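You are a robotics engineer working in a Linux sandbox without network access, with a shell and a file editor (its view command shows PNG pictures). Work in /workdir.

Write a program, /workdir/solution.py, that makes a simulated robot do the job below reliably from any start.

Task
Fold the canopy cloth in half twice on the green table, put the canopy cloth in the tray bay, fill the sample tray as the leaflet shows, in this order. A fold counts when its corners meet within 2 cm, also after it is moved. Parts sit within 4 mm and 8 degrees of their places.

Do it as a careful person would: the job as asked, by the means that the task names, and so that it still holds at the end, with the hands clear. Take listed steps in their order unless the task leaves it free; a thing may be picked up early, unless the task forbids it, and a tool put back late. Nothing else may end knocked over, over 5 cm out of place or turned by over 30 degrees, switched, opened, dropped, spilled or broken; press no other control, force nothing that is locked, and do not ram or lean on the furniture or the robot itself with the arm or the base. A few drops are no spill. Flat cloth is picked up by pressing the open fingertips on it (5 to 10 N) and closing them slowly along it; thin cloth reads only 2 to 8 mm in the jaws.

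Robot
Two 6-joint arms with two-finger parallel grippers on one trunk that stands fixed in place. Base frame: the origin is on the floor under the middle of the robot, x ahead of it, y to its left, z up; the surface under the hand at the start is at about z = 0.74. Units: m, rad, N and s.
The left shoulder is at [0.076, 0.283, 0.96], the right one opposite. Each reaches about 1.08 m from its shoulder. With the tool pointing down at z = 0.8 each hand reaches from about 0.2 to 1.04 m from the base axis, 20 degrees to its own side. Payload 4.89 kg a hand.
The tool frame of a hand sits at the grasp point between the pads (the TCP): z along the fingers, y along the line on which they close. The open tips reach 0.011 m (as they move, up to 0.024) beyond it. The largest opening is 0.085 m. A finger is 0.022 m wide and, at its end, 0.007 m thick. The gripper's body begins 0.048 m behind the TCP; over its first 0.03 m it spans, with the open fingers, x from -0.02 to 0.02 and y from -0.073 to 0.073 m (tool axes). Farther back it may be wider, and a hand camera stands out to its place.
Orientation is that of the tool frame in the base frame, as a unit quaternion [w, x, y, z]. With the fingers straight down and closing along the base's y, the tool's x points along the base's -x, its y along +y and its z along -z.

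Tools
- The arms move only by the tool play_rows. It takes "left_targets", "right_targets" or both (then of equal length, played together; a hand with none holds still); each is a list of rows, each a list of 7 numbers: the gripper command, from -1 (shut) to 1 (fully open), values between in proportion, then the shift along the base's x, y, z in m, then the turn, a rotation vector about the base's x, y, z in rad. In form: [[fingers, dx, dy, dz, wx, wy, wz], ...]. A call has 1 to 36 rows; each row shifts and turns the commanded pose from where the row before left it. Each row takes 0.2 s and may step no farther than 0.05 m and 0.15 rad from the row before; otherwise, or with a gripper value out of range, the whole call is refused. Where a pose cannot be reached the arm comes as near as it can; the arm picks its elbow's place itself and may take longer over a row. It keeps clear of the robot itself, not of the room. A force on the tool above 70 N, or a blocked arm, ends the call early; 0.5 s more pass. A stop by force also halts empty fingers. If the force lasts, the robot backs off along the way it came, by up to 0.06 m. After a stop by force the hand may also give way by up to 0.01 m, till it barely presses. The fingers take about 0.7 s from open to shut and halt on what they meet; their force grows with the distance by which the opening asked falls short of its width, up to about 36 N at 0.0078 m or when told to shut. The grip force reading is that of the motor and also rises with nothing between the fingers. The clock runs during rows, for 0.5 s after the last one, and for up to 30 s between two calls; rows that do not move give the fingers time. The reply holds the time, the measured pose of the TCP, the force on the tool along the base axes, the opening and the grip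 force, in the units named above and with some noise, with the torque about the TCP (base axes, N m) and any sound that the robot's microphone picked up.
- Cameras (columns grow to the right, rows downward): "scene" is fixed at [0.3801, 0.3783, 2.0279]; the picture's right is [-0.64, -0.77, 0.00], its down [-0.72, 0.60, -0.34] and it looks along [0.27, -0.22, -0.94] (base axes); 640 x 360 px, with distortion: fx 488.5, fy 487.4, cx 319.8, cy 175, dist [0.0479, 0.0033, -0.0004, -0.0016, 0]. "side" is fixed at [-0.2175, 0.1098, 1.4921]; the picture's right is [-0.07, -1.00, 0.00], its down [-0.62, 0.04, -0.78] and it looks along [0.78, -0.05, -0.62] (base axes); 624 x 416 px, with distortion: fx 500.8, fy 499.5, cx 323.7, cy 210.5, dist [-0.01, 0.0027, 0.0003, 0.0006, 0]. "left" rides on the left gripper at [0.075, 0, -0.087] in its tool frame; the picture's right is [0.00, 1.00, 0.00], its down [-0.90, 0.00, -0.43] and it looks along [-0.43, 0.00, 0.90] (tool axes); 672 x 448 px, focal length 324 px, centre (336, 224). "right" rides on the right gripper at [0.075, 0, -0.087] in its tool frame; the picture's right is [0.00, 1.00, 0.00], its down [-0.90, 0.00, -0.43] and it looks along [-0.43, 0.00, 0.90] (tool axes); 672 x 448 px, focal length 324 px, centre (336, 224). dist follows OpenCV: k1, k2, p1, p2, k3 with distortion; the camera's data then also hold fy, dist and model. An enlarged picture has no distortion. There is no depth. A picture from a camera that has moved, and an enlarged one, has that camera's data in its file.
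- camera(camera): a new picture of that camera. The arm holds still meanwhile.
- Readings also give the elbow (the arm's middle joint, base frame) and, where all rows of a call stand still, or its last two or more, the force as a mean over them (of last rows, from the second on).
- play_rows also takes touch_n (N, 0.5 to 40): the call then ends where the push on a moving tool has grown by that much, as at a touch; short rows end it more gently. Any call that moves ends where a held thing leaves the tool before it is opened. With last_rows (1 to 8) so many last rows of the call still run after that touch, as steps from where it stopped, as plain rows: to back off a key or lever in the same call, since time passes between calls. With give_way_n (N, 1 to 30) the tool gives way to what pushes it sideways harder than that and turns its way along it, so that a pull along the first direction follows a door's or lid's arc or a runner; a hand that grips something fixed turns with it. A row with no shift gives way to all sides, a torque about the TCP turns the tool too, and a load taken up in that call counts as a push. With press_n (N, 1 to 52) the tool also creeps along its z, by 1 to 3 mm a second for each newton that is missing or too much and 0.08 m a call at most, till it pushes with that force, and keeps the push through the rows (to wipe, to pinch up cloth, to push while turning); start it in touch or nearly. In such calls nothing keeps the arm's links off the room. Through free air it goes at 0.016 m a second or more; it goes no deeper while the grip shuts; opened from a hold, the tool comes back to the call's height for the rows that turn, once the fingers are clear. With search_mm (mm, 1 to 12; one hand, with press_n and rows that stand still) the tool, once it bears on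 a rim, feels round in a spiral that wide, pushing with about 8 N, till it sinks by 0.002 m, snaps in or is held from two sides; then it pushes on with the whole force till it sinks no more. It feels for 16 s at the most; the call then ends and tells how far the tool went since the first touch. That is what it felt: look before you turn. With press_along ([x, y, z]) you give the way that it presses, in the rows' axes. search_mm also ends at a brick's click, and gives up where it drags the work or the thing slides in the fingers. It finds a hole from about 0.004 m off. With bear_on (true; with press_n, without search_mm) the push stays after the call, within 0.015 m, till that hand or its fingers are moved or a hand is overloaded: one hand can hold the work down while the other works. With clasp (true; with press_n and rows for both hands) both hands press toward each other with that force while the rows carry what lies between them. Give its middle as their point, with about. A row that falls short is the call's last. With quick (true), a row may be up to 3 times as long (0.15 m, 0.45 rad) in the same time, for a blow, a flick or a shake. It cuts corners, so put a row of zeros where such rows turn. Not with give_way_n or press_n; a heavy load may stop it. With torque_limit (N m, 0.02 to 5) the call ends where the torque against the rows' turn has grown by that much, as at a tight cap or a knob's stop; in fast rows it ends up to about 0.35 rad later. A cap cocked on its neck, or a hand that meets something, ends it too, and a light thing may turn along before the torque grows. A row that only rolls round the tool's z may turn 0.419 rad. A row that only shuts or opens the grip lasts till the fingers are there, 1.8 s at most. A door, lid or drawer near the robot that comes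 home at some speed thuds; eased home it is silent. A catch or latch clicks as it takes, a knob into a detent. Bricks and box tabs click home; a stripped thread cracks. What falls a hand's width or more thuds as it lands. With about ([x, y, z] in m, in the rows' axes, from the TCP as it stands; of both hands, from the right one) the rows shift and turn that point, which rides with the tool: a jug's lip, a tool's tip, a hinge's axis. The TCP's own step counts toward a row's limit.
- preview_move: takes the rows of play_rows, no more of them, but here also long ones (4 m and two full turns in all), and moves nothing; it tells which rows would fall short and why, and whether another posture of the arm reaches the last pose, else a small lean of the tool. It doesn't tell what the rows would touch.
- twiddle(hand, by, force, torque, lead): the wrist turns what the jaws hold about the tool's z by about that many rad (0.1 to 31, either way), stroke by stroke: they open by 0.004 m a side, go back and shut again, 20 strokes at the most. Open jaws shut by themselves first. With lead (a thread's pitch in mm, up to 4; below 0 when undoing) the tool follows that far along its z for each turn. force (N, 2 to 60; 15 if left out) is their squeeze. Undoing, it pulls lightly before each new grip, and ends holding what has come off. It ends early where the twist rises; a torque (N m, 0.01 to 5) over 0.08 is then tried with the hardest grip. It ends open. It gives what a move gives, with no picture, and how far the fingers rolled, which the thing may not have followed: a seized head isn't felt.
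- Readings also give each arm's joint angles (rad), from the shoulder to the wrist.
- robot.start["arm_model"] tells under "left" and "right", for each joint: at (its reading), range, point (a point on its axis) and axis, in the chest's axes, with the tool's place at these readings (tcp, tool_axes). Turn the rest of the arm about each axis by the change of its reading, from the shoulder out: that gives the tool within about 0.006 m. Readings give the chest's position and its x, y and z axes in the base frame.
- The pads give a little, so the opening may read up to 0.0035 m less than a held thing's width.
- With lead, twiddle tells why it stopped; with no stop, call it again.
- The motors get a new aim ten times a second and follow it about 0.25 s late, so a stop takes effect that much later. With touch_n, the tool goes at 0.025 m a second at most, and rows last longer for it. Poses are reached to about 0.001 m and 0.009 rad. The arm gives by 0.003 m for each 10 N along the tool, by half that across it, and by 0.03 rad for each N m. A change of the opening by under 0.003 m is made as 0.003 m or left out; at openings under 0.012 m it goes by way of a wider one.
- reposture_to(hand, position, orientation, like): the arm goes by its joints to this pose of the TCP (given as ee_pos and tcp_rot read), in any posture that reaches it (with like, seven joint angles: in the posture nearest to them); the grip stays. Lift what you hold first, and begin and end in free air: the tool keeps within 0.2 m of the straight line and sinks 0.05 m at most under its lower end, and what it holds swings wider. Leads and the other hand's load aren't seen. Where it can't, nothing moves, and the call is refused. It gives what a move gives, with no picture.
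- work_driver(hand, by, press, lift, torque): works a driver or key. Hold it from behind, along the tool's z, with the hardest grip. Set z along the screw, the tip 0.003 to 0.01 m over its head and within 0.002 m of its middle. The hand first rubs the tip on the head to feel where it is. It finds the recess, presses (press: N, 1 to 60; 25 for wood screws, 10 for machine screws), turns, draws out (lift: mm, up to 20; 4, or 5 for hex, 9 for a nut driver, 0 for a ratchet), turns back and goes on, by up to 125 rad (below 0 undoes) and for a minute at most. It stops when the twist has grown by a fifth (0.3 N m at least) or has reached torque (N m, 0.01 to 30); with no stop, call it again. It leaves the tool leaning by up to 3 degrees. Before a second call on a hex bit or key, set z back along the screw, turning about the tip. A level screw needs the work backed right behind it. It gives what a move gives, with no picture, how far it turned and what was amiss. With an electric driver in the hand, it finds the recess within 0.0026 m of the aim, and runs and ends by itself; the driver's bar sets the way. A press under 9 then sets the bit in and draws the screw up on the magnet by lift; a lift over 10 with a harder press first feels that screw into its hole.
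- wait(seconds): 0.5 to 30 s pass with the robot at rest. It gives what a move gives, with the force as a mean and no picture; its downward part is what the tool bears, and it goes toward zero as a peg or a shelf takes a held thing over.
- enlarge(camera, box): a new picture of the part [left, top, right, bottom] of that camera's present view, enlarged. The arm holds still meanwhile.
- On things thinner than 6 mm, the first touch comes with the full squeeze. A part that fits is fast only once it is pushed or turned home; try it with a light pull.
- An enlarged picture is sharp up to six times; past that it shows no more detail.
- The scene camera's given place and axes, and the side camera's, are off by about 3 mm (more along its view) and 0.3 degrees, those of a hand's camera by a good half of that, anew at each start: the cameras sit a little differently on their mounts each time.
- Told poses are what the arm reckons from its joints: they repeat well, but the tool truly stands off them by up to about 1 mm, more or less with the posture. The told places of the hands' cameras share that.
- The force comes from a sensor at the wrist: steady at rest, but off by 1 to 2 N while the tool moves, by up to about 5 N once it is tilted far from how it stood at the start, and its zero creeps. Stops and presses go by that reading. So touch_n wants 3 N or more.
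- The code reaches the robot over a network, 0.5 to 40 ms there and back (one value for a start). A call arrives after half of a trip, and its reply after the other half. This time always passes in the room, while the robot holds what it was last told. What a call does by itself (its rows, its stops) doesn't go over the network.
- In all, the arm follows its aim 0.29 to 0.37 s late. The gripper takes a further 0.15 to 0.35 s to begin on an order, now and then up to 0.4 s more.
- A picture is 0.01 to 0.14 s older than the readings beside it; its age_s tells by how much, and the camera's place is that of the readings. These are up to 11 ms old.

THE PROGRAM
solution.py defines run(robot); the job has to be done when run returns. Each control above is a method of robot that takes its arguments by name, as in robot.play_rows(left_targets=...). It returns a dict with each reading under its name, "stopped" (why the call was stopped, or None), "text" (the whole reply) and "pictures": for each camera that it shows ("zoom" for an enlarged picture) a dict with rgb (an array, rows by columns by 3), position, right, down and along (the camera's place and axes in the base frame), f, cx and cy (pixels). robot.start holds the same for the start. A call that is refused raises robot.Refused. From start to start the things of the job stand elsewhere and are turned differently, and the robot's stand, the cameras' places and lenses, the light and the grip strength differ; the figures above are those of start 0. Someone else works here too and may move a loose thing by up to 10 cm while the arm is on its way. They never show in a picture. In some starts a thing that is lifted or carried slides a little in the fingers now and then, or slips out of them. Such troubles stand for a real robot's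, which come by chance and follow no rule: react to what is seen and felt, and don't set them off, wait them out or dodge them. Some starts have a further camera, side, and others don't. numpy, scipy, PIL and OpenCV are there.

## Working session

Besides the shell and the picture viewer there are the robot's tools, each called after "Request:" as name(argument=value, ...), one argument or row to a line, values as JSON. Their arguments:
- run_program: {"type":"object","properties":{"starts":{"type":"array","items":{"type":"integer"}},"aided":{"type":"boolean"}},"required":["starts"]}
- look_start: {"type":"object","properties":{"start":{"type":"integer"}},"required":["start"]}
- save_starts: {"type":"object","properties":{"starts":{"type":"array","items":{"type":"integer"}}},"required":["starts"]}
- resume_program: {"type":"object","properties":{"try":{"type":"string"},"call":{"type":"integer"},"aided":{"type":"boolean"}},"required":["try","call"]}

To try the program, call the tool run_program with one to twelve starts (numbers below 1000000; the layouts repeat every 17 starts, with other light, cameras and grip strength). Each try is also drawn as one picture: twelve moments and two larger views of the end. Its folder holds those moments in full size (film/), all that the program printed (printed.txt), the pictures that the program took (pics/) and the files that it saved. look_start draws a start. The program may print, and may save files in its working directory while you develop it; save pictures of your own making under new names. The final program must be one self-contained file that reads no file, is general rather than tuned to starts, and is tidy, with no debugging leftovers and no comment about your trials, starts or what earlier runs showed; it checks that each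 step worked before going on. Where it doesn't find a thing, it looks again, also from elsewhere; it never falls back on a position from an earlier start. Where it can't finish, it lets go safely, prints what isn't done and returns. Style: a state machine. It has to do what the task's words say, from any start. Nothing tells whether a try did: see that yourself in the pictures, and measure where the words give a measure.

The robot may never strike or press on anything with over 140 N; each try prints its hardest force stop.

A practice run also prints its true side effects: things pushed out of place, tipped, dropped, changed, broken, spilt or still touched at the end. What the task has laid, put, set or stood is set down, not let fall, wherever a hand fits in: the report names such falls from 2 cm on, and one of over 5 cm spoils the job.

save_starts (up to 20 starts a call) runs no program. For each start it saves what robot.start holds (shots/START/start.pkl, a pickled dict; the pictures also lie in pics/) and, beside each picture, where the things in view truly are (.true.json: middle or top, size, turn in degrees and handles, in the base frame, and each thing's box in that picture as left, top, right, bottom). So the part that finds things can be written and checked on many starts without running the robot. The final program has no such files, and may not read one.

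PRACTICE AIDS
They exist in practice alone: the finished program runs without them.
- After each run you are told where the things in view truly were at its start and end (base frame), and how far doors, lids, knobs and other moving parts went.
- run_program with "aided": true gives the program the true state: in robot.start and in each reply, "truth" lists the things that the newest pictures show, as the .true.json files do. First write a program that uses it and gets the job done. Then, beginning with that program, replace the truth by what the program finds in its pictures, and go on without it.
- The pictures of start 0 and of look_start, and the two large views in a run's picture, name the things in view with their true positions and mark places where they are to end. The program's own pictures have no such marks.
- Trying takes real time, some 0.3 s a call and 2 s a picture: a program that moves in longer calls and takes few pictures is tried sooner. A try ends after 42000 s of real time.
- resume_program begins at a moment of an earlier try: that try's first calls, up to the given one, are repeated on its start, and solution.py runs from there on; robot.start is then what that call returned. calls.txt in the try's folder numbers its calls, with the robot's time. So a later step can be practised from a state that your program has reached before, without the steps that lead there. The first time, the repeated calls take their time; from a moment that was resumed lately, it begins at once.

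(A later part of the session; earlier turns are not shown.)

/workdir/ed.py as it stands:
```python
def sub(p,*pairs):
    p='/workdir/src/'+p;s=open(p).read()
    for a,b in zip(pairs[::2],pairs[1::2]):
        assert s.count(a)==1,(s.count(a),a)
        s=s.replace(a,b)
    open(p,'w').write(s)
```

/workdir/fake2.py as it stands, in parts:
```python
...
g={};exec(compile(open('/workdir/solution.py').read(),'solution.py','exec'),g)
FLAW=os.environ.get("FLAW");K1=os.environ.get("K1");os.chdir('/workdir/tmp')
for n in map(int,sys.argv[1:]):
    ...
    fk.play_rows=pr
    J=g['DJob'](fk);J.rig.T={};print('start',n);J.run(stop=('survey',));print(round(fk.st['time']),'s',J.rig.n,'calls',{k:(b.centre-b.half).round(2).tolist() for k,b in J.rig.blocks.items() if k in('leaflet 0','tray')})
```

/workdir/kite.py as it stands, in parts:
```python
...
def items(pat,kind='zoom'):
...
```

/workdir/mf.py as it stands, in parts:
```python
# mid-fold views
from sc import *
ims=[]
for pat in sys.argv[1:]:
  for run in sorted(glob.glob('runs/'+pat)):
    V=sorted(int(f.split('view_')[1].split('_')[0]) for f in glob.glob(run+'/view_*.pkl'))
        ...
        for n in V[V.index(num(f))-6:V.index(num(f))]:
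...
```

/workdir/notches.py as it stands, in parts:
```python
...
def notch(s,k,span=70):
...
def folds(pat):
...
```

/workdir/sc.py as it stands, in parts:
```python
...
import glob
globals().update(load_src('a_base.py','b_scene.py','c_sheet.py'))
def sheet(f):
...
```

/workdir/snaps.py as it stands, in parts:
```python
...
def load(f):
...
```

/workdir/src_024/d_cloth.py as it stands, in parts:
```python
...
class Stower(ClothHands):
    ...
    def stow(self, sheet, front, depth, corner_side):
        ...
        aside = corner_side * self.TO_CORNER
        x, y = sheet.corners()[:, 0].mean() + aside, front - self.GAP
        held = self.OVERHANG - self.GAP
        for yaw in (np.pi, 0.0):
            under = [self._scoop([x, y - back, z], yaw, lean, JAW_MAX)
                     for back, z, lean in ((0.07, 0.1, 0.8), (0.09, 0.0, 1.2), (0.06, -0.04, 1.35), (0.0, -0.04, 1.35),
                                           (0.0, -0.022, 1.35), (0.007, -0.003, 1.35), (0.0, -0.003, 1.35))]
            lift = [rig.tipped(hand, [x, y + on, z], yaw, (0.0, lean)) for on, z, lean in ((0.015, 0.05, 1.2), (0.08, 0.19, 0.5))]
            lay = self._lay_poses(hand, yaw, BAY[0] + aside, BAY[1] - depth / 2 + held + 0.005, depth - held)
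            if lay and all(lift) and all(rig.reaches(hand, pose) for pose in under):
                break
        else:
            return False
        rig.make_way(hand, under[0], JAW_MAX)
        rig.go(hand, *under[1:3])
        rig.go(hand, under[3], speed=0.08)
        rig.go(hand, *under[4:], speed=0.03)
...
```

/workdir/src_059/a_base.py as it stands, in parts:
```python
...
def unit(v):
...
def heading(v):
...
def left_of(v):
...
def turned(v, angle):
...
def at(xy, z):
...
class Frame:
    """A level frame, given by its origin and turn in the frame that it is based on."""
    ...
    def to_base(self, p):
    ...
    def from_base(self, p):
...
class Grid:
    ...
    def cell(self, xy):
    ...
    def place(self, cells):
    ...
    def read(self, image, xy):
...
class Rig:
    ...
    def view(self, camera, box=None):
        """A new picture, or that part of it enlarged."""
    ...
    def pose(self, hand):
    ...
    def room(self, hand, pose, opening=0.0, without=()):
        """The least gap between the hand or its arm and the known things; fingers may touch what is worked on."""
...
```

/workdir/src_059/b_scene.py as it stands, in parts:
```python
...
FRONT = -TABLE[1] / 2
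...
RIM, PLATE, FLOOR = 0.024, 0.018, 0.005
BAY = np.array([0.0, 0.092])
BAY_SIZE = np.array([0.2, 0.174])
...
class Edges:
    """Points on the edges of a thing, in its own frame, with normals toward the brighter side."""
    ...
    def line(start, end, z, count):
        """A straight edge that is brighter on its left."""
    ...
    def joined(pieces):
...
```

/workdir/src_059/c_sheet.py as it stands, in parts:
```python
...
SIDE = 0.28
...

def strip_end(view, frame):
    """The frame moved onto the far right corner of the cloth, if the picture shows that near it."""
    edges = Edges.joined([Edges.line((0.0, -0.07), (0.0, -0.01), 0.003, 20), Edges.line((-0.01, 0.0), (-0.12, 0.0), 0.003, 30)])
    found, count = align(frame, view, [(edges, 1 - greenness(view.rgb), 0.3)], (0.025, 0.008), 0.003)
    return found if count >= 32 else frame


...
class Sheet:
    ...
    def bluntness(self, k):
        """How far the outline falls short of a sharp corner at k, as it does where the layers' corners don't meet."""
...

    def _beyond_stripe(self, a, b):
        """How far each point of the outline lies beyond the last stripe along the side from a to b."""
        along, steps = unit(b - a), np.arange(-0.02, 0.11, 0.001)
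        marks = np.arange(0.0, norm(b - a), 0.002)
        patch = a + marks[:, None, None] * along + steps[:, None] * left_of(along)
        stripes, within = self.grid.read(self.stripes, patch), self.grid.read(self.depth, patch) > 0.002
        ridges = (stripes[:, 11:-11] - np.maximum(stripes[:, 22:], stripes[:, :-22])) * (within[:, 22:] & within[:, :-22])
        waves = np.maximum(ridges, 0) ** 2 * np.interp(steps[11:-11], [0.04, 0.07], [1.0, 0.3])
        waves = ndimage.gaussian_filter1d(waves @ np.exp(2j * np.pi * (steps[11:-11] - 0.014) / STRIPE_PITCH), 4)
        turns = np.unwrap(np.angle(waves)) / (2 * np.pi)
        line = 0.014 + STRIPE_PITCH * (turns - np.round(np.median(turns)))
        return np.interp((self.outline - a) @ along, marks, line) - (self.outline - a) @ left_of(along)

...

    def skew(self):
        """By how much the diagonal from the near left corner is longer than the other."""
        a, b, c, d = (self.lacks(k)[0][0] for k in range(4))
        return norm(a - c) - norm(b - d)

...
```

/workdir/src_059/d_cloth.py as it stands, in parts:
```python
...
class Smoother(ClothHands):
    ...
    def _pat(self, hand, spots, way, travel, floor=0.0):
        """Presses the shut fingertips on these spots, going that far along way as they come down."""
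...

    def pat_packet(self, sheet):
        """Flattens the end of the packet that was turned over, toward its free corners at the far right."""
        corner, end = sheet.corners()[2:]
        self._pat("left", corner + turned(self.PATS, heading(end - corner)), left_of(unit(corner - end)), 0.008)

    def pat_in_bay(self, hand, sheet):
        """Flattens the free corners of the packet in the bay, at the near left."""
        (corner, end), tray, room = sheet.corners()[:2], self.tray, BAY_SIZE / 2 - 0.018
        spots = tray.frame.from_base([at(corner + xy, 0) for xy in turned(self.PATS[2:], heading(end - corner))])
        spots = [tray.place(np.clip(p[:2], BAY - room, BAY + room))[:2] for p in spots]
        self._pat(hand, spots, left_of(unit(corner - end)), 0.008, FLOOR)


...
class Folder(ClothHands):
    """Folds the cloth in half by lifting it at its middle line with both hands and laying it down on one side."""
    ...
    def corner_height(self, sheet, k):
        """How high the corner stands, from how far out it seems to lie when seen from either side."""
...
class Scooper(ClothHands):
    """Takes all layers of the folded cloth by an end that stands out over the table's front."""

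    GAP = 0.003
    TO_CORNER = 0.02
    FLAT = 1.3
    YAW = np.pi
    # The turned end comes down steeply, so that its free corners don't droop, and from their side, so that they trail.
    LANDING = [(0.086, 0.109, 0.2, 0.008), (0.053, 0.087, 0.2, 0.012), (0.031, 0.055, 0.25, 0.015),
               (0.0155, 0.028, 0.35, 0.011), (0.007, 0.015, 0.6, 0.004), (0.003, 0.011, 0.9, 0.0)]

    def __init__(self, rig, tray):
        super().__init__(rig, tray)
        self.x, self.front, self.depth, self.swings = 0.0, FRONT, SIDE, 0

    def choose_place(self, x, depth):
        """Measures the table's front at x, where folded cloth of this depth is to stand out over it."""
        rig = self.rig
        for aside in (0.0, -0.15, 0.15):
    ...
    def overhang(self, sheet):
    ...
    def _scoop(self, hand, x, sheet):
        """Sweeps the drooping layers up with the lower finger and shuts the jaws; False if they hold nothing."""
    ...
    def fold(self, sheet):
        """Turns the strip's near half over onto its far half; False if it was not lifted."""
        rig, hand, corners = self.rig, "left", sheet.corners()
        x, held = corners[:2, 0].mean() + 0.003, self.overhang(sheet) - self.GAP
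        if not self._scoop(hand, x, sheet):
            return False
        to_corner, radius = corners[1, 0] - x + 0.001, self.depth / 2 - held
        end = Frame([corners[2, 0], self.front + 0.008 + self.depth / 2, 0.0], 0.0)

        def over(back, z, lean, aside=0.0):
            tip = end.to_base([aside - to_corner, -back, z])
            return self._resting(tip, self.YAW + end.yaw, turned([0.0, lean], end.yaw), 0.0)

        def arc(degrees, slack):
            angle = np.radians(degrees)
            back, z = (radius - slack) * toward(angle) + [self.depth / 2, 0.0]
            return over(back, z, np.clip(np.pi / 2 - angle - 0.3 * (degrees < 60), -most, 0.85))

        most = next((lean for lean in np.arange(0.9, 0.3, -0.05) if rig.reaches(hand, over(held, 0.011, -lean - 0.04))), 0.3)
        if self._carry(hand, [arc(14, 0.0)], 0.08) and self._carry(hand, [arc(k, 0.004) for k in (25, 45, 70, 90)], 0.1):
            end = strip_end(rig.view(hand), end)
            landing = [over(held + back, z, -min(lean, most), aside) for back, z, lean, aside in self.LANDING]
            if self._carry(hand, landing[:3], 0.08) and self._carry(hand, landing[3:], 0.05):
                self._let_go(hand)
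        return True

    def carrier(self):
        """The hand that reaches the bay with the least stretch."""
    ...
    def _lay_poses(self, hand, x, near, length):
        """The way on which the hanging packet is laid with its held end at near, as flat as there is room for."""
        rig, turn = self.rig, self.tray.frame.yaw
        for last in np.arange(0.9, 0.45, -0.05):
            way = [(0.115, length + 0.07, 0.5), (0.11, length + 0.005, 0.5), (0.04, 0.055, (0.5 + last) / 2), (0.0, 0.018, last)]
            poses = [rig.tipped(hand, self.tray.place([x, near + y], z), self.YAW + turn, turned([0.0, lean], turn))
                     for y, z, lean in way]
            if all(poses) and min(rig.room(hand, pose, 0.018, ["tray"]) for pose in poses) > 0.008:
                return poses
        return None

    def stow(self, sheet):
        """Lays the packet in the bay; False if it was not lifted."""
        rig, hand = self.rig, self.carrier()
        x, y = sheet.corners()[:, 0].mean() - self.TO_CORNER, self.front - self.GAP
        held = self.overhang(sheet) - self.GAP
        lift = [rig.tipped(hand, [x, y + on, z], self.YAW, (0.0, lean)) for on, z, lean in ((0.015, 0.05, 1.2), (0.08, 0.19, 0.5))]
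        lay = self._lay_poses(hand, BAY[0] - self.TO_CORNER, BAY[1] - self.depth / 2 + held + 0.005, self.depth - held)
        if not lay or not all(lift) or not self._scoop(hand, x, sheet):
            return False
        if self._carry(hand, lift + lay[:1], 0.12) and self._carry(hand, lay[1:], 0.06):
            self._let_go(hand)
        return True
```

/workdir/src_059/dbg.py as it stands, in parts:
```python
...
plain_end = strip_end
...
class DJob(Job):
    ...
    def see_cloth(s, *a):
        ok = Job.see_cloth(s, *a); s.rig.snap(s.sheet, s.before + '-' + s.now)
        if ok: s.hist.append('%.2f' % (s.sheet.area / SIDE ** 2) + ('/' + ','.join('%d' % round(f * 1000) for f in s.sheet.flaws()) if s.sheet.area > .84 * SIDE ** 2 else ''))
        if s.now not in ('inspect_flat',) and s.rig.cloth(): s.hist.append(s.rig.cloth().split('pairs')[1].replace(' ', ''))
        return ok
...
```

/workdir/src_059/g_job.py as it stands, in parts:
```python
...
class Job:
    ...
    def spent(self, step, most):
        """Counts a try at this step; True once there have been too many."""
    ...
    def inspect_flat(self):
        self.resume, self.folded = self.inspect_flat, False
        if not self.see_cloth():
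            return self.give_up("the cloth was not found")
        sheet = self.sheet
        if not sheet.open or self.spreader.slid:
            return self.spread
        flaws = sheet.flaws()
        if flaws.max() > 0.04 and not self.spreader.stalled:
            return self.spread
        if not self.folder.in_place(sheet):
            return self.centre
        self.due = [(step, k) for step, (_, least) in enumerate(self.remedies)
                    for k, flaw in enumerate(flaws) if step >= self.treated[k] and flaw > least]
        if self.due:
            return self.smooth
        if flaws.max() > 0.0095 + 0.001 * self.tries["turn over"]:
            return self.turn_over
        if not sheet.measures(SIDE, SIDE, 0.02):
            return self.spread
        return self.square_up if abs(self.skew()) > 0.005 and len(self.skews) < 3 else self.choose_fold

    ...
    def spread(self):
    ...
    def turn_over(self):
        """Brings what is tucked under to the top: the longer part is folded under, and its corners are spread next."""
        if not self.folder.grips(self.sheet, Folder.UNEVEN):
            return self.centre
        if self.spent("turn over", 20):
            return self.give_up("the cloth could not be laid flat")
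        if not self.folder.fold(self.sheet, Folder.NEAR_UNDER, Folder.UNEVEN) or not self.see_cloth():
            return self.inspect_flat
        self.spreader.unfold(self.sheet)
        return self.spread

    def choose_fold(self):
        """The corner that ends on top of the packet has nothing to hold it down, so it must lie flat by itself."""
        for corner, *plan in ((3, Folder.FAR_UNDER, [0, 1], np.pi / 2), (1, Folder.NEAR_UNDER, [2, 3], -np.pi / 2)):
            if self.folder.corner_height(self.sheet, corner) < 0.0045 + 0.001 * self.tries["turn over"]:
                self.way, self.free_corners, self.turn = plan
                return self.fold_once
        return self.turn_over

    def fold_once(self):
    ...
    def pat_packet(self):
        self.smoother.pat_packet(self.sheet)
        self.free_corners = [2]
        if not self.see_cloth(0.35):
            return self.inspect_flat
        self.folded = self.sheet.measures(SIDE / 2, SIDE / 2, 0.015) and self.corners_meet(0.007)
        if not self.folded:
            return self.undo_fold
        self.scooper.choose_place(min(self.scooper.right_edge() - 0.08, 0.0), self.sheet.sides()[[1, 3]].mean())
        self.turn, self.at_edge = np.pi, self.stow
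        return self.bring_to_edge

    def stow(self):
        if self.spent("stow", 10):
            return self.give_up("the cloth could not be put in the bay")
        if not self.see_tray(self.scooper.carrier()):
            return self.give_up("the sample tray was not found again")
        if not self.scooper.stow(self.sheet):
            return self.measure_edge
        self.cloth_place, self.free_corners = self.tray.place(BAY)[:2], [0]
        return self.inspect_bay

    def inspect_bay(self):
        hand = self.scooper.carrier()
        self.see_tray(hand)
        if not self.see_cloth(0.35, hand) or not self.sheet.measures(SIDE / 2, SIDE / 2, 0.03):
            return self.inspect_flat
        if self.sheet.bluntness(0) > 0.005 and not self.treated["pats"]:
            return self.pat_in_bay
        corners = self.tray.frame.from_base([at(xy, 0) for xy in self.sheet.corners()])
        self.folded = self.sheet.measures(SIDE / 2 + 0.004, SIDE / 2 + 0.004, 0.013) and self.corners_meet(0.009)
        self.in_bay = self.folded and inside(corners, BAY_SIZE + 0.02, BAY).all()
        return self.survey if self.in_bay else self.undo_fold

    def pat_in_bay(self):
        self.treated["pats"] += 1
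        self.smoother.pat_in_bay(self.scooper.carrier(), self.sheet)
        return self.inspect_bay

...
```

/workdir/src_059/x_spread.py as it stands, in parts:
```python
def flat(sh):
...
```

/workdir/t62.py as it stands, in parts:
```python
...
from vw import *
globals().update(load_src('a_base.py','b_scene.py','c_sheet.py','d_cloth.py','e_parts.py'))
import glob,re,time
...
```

View /workdir/tmp/a.png

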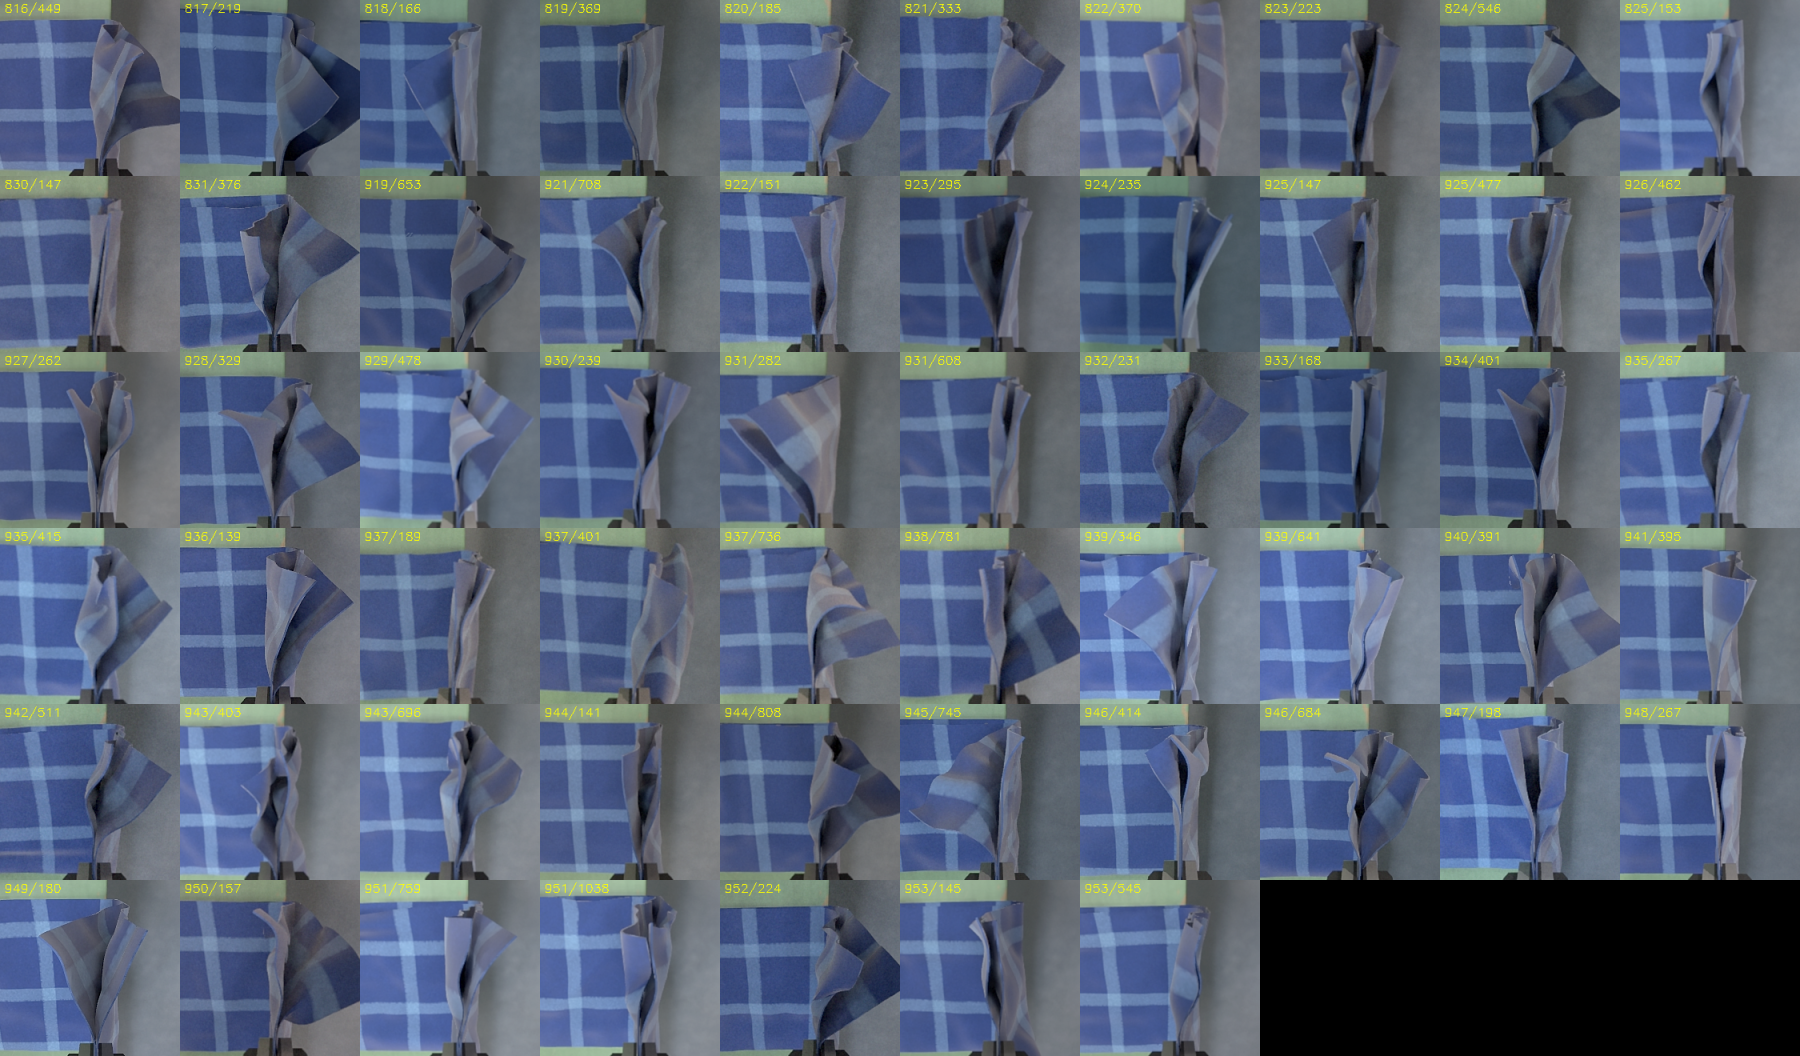

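```bash
cd /workdir
python - <<'E'
from ed import sub
sub('c_sheet.py','''def strip_end(view, frame):
    """The frame moved onto the far right corner of the cloth, if the picture shows that near it."""
    edges = Edges.joined([Edges.line((0.0, -0.07), (0.0, -0.01), 0.003, 20), Edges.line((-0.01, 0.0), (-0.12, 0.0), 0.003, 30)])
''','''def strip_end(view, frame, side):
    """The frame moved onto the cloth's far corner on that side (+1 is right), if the picture shows that near it."""
    edges = Edges.joined([Edges.line((0.0, -0.07), (0.0, -0.01), 0.003, 20), Edges.line((-0.01, 0.0), (-0.12, 0.0), 0.003, 30)])
    edges = Edges(edges.points * [side, 1, 1], edges.normals * [side, 1, 1])
''','''    def _beyond_stripe(self, a, b):
''','''    def notch(self, k):
        """How deep the outline is dented beside corner k, as it is where an edge has a pleat."""
        corners = self.corners()
        tip = (self.outline @ (corners[k] - corners[k - 2])).argmax()
        near = self.grid.cell(np.roll(self.outline, 70 - tip, 0)[:140]).astype(np.float32)
        hull = cv2.convexHull(near)
        return max(cv2.pointPolygonTest(hull, cell.tolist(), True) for cell in near) * self.grid.step

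    def _beyond_stripe(self, a, b):
''')
sub('d_cloth.py','''    def pat_packet(self, sheet):
        """Flattens the end of the packet that was turned over, toward its free corners at the far right."""
        corner, end = sheet.corners()[2:]
        self._pat("left", corner + turned(self.PATS, heading(end - corner)), left_of(unit(corner - end)), 0.008)

    def pat_in_bay(self, hand, sheet):
        """Flattens the free corners of the packet in the bay, at the near left."""
        (corner, end), tray, room = sheet.corners()[:2], self.tray, BAY_SIZE / 2 - 0.018
        spots = tray.frame.from_base([at(corner + xy, 0) for xy in turned(self.PATS[2:], heading(end - corner))])
        spots = [tray.place(np.clip(p[:2], BAY - room, BAY + room))[:2] for p in spots]
        self._pat(hand, spots, left_of(unit(corner - end)), 0.008, FLOOR)
''','''    def _pats(self, sheet, k):
        """Spots along the packet's near or far end up to its corner k, and the way out over that end."""
        corners = sheet.corners()
        along, inward = (unit(corners[j] - corners[k]) for j in (1 - k, 3 - k))
        return corners[k] + np.dot(self.PATS, [along, inward]), -inward

    def pat_packet(self, sheet, k):
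        """Flattens the end of the packet that was turned over, toward its free corners at k."""
        self._pat("left", *self._pats(sheet, k), 0.008)

    def pat_in_bay(self, hand, sheet, k):
        """Flattens the free corners at k of the packet in the bay."""
        (spots, way), tray, room = self._pats(sheet, k), self.tray, BAY_SIZE / 2 - 0.018
        spots = tray.frame.from_base([at(xy, 0) for xy in spots[2:]])
        self._pat(hand, [tray.place(np.clip(p[:2], BAY - room, BAY + room))[:2] for p in spots], way, 0.008, FLOOR)
''','''    LANDING = [(0.086, 0.109, 0.2, 0.008), (0.053, 0.087, 0.2, 0.012), (0.031, 0.055, 0.25, 0.015),
''','''    LANDING = [(0.086, 0.109, 0.2, 0.012), (0.053, 0.087, 0.2, 0.022), (0.031, 0.055, 0.25, 0.026),
''','''        self.x, self.front, self.depth, self.swings = 0.0, FRONT, SIDE, 0

    def choose_place''','''        self.x, self.front, self.depth, self.swings = 0.0, FRONT, SIDE, 0
        # +1 if the strip's open edge lies on the right for the second fold, -1 if on the left.
        self.side = 1

    def choose_place''','''        rig, hand, corners = self.rig, "left", sheet.corners()
        x, held = corners[:2, 0].mean() + 0.003, self.overhang(sheet) - self.GAP
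        if not self._scoop(hand, x, sheet):
            return False
        to_corner, radius = corners[1, 0] - x + 0.001, self.depth / 2 - held
        end = Frame([corners[2, 0], self.front + 0.008 + self.depth / 2, 0.0], 0.0)

        def over(back, z, lean, aside=0.0):
            tip = end.to_base([aside - to_corner, -back, z])
''','''        rig, hand, corners, side = self.rig, "left", sheet.corners(), self.side
        x, held = corners[:2, 0].mean() + 0.003 * side, self.overhang(sheet) - self.GAP
        if not self._scoop(hand, x, sheet):
            return False
        near, far = corners[[1, 2] if side > 0 else [0, 3]]
        to_corner, radius = abs(near[0] - x) + 0.001, self.depth / 2 - held
        end = Frame([far[0], self.front + 0.008 + self.depth / 2, 0.0], 0.0)

        def over(back, z, lean, aside=0.0):
            tip = end.to_base([side * (aside - to_corner), -back, z])
''','strip_end(rig.view(hand), end)','strip_end(rig.view(hand), end, side)',
'''            way = [(0.115, length + 0.07, 0.5), (0.11, length + 0.005, 0.5), (0.04, 0.055, (0.5 + last) / 2), (0.0, 0.018, last)]
''','''            way = [(0.115, length + 0.07, 0.5), (0.11, length + 0.005, 0.5), (0.045, 0.068, 0.35 + 0.3 * last),
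                   (0.012, 0.038, 0.2 + 0.6 * last), (0.0, 0.018, last)]
''','''        rig, hand = self.rig, self.carrier()
        x, y = sheet.corners()[:, 0].mean() - self.TO_CORNER, self.front - self.GAP
''','''        rig, hand, aside = self.rig, self.carrier(), -self.side * self.TO_CORNER
        x, y = sheet.corners()[:, 0].mean() + aside, self.front - self.GAP
''','BAY[0] - self.TO_CORNER,','BAY[0] + aside,')
sub('g_job.py','''        self.due = [(step, k) for step, (_, least) in enumerate(self.remedies)
                    for k, flaw in enumerate(flaws) if step >= self.treated[k] and flaw > least]
        if self.due:
            return self.smooth
        if flaws.max() > 0.0095 + 0.001 * self.tries["turn over"]:
            return self.turn_over
''','''        self.due = [(step, k) for step, (_, least) in enumerate(self.remedies) for k, flaw in enumerate(flaws)
                    if step >= self.treated[k] and flaw > least and self.may_yield(k, flaw)]
        if self.due:
            return self.smooth
        if not self.clean_diagonals():
            return self.turn_over
''','''    def skew(self):
        """The skew''','''    def may_yield(self, k, flaw):
        """No remedy helps a corner that is tucked under, or a sharp pleat that shortens its edge only a little."""
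        tucked = flaw > 0.022 and self.treated[k]
        pleated = flaw < 0.01 and self.sheet.notch(k) > 0.007
        return not tucked and not pleated

    def leeway(self):
        """The factor on what is put up with in the flat cloth; it grows each time the cloth has to be turned over."""
        return 1 + 0.04 * self.tries["turn over"]

    def clean_diagonals(self):
        """The pairs of opposite corners without a pleat, the best first; none unless all corners are spread."""
        sheet, flaws = self.sheet, self.sheet.flaws()
        if any(max(flaws[k] / 0.0105, sheet.bluntness(k) / 0.0095) > self.leeway() for k in range(4)):
            return []
        faults = {pair: max(max(flaws[k] / 0.008, sheet.notch(k) / 0.0045) for k in pair) for pair in ((1, 3), (0, 2))}
        return [pair for pair in sorted(faults, key=faults.get) if faults[pair] < self.leeway()]

    def skew(self):
        """The skew''','self.spent("turn over", 20)','self.spent("turn over", 30)',
'''        """The corner that ends on top of the packet has nothing to hold it down, so it must lie flat by itself."""
        for corner, *plan in ((3, Folder.FAR_UNDER, [0, 1], np.pi / 2), (1, Folder.NEAR_UNDER, [2, 3], -np.pi / 2)):
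            if self.folder.corner_height(self.sheet, corner) < 0.0045 + 0.001 * self.tries["turn over"]:
                self.way, self.free_corners, self.turn = plan
                return self.fold_once
        return self.turn_over
''','''        """Two opposite corners must lie flat: one ends on top of the packet, and the second fold sweeps over the other."""
        for pair in self.clean_diagonals():
            (low, top), (high, _) = sorted((self.folder.corner_height(self.sheet, k), k) for k in pair)
            if max(low / 0.0055, high / 0.0085) < self.leeway():
                self.way, self.free_corners = (Folder.FAR_UNDER, [0, 1]) if top >= 2 else (Folder.NEAR_UNDER, [2, 3])
                self.turn = np.pi / 2 if top in (0, 3) else -np.pi / 2
                self.scooper.side = 1 if top % 2 else -1
                return self.fold_once
        return self.turn_over
''','''        self.smoother.pat_packet(self.sheet)
        self.free_corners = [2]
''','''        self.free_corners = [2 if self.scooper.side > 0 else 3]
        self.smoother.pat_packet(self.sheet, *self.free_corners)
''','''self.tray.place(BAY)[:2], [0]
''','''self.tray.place(BAY)[:2], [0 if self.scooper.side > 0 else 1]
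''','self.sheet.bluntness(0) > 0.005','self.sheet.bluntness(*self.free_corners) > 0.005',
'pat_in_bay(self.scooper.carrier(), self.sheet)','pat_in_bay(self.scooper.carrier(), self.sheet, *self.free_corners)')
sub('dbg.py','''def strip_end(view, frame):
    f = plain_end(view, frame);''','''def strip_end(view, frame, side):
    f = plain_end(view, frame, side);''',
"""('/' + ','.join('%d' % round(f * 1000) for f in s.sheet.flaws())""","""('/' + ','.join('%d' % round(f * 1000) + 'n' * bool(s.sheet.notch(k) > .0045) + 'b' * bool(s.sheet.bluntness(k) > .0095 > f) for k, f in enumerate(s.sheet.flaws()))""")
E
cat > t70.py <<'E'
from notches import *
for pat in ('056*','059*'):
    for run,m,f in folds(pat):
        s=sheet(f);print(run[-3:],[(round(max(notch(s,k)),1),round(s.notch(k)*1000,1)) for k in range(4)])
E
python t70.py | head -40; sed -n 198,218p src/a_base.py
```

```text
930 [(10.0, 10.0), (0.8, 0.8), (2.0, 2.0), (1.7, 1.7)]
931 [(1.0, 1.0), (1.6, 1.6), (2.3, 2.3), (6.5, 6.5)]
931 [(2.4, 2.4), (7.9, 7.9), (1.0, 1.0), (1.7, 1.7)]
932 [(1.0, 1.0), (2.0, 2.0), (2.0, 2.0), (2.0, 2.0)]
933 [(2.6, 2.6), (9.8, 9.8), (1.4, 1.4), (2.6, 2.6)]
934 [(10.0, 10.2), (1.1, 1.1), (1.8, 1.8), (1.6, 1.6)]
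935 [(1.3, 1.3), (9.4, 9.4), (1.3, 1.3), (1.8, 1.8)]
935 [(9.5, 9.6), (1.2, 1.2), (2.2, 2.2), (1.0, 1.0)]
936 [(0.9, 0.9), (2.2, 2.2), (2.2, 2.2), (0.9, 0.9)]
937 [(1.0, 1.0), (6.0, 6.0), (1.7, 1.9), (1.1, 1.1)]
937 [(0.8, 0.8), (4.4, 4.4), (0.9, 0.9), (3.0, 3.0)]
937 [(2.6, 2.6), (3.8, 3.8), (3.4, 3.4), (2.4, 2.4)]
938 [(1.0, 1.0), (1.0, 1.0), (2.6, 2.6), (1.5, 1.5)]
938 [(2.8, 2.8), (1.0, 1.0), (2.5, 2.5), (1.1, 1.1)]
938 [(1.7, 1.7), (0.8, 0.8), (1.2, 1.2), (2.0, 2.0)]
939 [(1.3, 1.3), (3.6, 3.7), (1.3, 1.3), (2.6, 2.6)]
939 [(2.0, 2.0), (0.9, 0.9), (2.3, 2.3), (1.5, 1.5)]
940 [(9.2, 9.2), (1.1, 1.1), (1.7, 1.7), (1.4, 1.4)]
941 [(1.0, 1.0), (0.9, 0.9), (9.4, 9.4), (1.7, 1.7)]
942 [(3.2, 3.3), (0.8, 0.8), (1.9, 1.9), (4.1, 4.1)]
943 [(0.7, 0.7), (10.1, 10.4), (1.1, 1.1), (1.2, 1.2)]
943 [(9.6, 9.7), (0.9, 0.9), (1.7, 1.7), (1.6, 1.6)]
944 [(0.8, 0.8), (1.6, 1.6), (3.1, 3.1), (8.9, 8.9)]
944 [(1.1, 1.1), (2.0, 2.0), (1.7, 1.7), (6.7, 6.7)]
944 [(4.5, 4.5), (1.6, 1.6), (9.1, 9.2), (3.2, 3.2)]
945 [(1.0, 1.0), (10.1, 10.1), (1.4, 1.4), (1.0, 1.0)]
946 [(1.1, 1.1), (1.0, 1.0), (1.7, 1.7), (8.3, 8.3)]
946 [(6.5, 6.5), (0.9, 0.9), (1.0, 1.0), (2.2, 2.2)]
947 [(1.3, 1.4), (1.4, 1.4), (1.5, 1.5), (9.4, 9.5)]
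948 [(1.4, 1.4), (0.9, 0.9), (1.4, 1.4), (7.2, 7.2)]
949 [(1.2, 1.2), (1.7, 1.7), (1.5, 1.5), (0.7, 0.7)]
950 [(2.4, 2.4), (2.0, 2.0), (8.7, 8.7), (1.3, 1.3)]
951 [(1.5, 1.5), (10.4, 10.5), (1.8, 1.8), (2.4, 2.4)]
951 [(1.5, 1.5), (10.7, 11.3), (3.1, 3.1), (2.0, 2.0)]
951 [(9.9, 10.0), (1.2, 1.2), (3.1, 3.1), (3.7, 3.7)]
952 [(7.3, 7.3), (1.7, 1.7), (2.4, 2.4), (4.7, 4.7)]
953 [(3.3, 3.3), (1.2, 1.2), (1.0, 1.0), (4.8, 4.8)]
953 [(3.5, 3.5), (4.9, 4.9), (2.7, 2.7), (2.5, 2.5)]
class Grid:
    """A raster over the table: columns along x, rows along y."""

    def __init__(self, low, high, step):
        self.low, self.step = np.array(low, float), step
        self.size = np.round((np.array(high) - self.low) / step).astype(int) + 1

    def points(self, z=0.0):
        x, y = np.meshgrid(*(self.low[k] + self.step * np.arange(self.size[k]) for k in (0, 1)))
        return np.stack([x, y, np.full_like(x, z)], -1)

    def cell(self, xy):
        return (np.asarray(xy)[..., :2] - self.low) / self.step

    def place(self, cells):
        return self.low + self.step * np.asarray(cells)

    def read(self, image, xy):
        cells = self.cell(xy)
        return ndimage.map_coordinates(image, [cells[..., 1], cells[..., 0]], order=1, output=float)
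```

```bash
cd /workdir; cat > t71.py <<'E'
import pickle,numpy as np,collections
R=pickle.load(open('tmp/flat.pkl','rb'))
eps=[]
for run,rows in R.items():
    for r in rows:
        if r[0][0] in 'PF' or r is rows[0]: eps.append([])
        eps[-1].append(r)
T=collections.defaultdict(list)
for e in eps:
    for i,(o,n,k,N,F,B) in enumerate(e):
        if o[0]=='e' and len(o)==2:
            j=int(o[1]);T[min(int(F[j]//3*3),30)].append(e[-1][4][j])
for b in sorted(T): print('after first remedy %d..'%b,len(T[b]),'end <10.5:',sum(f<10.5 for f in T[b]))
ok=old=0;why=collections.Counter()
for e in eps:
    o,n,k,N,F,B=e[-1];N=np.max(N,1)
    a=max(F)<10.5 and max(B)<9.5;d=[p for p in ([1,3],[0,2]) if max(F[p])<8 and max(N[p])<4.5]
    old+=max(F)<9.5;ok+=bool(a and d);why['big' if max(F)>16 else 'wide' if F[k]>10.5 else 'other' if not a else 'diag' if not d else 'ok']+=1
print(len(eps),old,ok,why)
E
python t71.py
python - <<'E'
s=open('/workdir/fake2.py').read()
s=s.replace("J=g['DJob'](fk);","g['Folder'].corner_height=(lambda s,sh,k,f=g['PlainFolder'].corner_height:(print('  h',k,round(f(s,sh,k)*1000,1),round(s.rig.room('left',s.rig.pose('left'),.085),3),end=''),.001 if k==TOP else .007)[1]);J=g['DJob'](fk);").replace("os.chdir(","TOP=int(os.environ.get('TOP',3));os.chdir(")
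open('/workdir/fake2.py','w').write(s)
E
./build.sh a_base.py b_scene.py c_sheet.py d_cloth.py e_parts.py f_fill.py g_job.py dbg.py; (TOP=2 python fake2.py 0 5 2 > tmp/f1.txt 2>&1 & TOP=0 python fake2.py 4 6 1 > tmp/f2.txt 2>&1; wait); cut -c1-400 tmp/f1.txt tmp/f2.txt
```

```text
after first remedy 0.. 24 end <10.5: 24
after first remedy 3.. 62 end <10.5: 62
after first remedy 6.. 43 end <10.5: 42
after first remedy 9.. 34 end <10.5: 27
after first remedy 12.. 33 end <10.5: 16
after first remedy 15.. 10 end <10.5: 5
after first remedy 18.. 4 end <10.5: 2
after first remedy 21.. 2 end <10.5: 1
after first remedy 24.. 2 end <10.5: 0
after first remedy 27.. 4 end <10.5: 0
after first remedy 30.. 4 end <10.5: 0
142 83 81 Counter({'ok': 81, 'big': 21, 'other': 20, 'wide': 18, 'diag': 2})
start 0
  h 1 -0.0 0.156  h 3 0.2 0.156  h 0 0.0 0.156  h 2 0.2 0.1560.66 s 0.66 s 0.99/2,1,0,1 P2 0.99/2,1,0,2 fold_once 0.50 B1.1,1.6 e 0.49 fold_again 0.24 pat_packet 0.25 B1.5 e 0.24 stow 0.25 B1.4
255 s 146 calls {'tray': [0.12, -0.3]}
start 5
   unreachable spread left [-0.163 -0.043  0.038] [ 0.98   1.846 -0.908]
   unreachable spread left [-0.163 -0.043  0.029] [ 0.98   1.86  -0.908]
  h 0 0.3 0.156  h 2 -0.1 0.1560.66 s 0.66 s 0.99/1,1,1,1 P2 0.99/2,1,1,1 fold_once 0.49 B1.1,1.5 e 0.49 fold_again 0.24 pat_packet 0.25 B1.1 e 0.24 stow 0.25 B1.4
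245 s 138 calls {'tray': [0.12, -0.3]}
start 2
  h 0 0.1 0.156  h 2 -0.1 0.1560.66 s 0.66 s 0.99/2,1,1,1 P2 0.99/1,1,1,1 fold_once 0.49 B1.1,1.1 e 0.49 fold_again 0.24 pat_packet 0.25 B1.1 e 0.24 stow 0.25 B2.0
251 s 141 calls {'tray': [0.12, -0.3]}
start 4
  h 0 -0.0 0.156  h 2 0.2 0.1560.66 s 0.66 s 0.99/2,1,0,1 P2 0.99/2,1,0,1 fold_once 0.50 B1.3,1.9 e 0.49 fold_again 0.25 pat_packet 0.25 B1.0 e 0.24 stow 0.25 B1.7
251 s 140 calls {'tray': [0.12, -0.3]}
start 6
  h 1 0.5 0.134  h 3 -0.0 0.143  h 0 0.1 0.156  h 2 0.0 0.1560.66 s 0.66 s 0.99/2,1,1,2 P2 0.99/1,1,1,2 fold_once 0.49 B1.5,1.7 e 0.49 fold_again 0.25 pat_packet 0.25 B1.1 e 0.24 stow 0.25 B1.4
265 s 149 calls {'tray': [0.12, -0.3]}
start 1
  h 1 0.0 0.156  h 3 0.5 0.156  h 0 0.1 0.156  h 2 -0.3 0.1560.66 s 0.66 s 0.99/2,1,0,2 P2 0.99/2,1,1,1 fold_once 0.50 B1.1,1.8 e 0.49 fold_again 0.24 pat_packet 0.25 B1.4 e 0.24 stow 0.25 B1.4
254 s 146 calls {'tray': [0.12, -0.3]}
```

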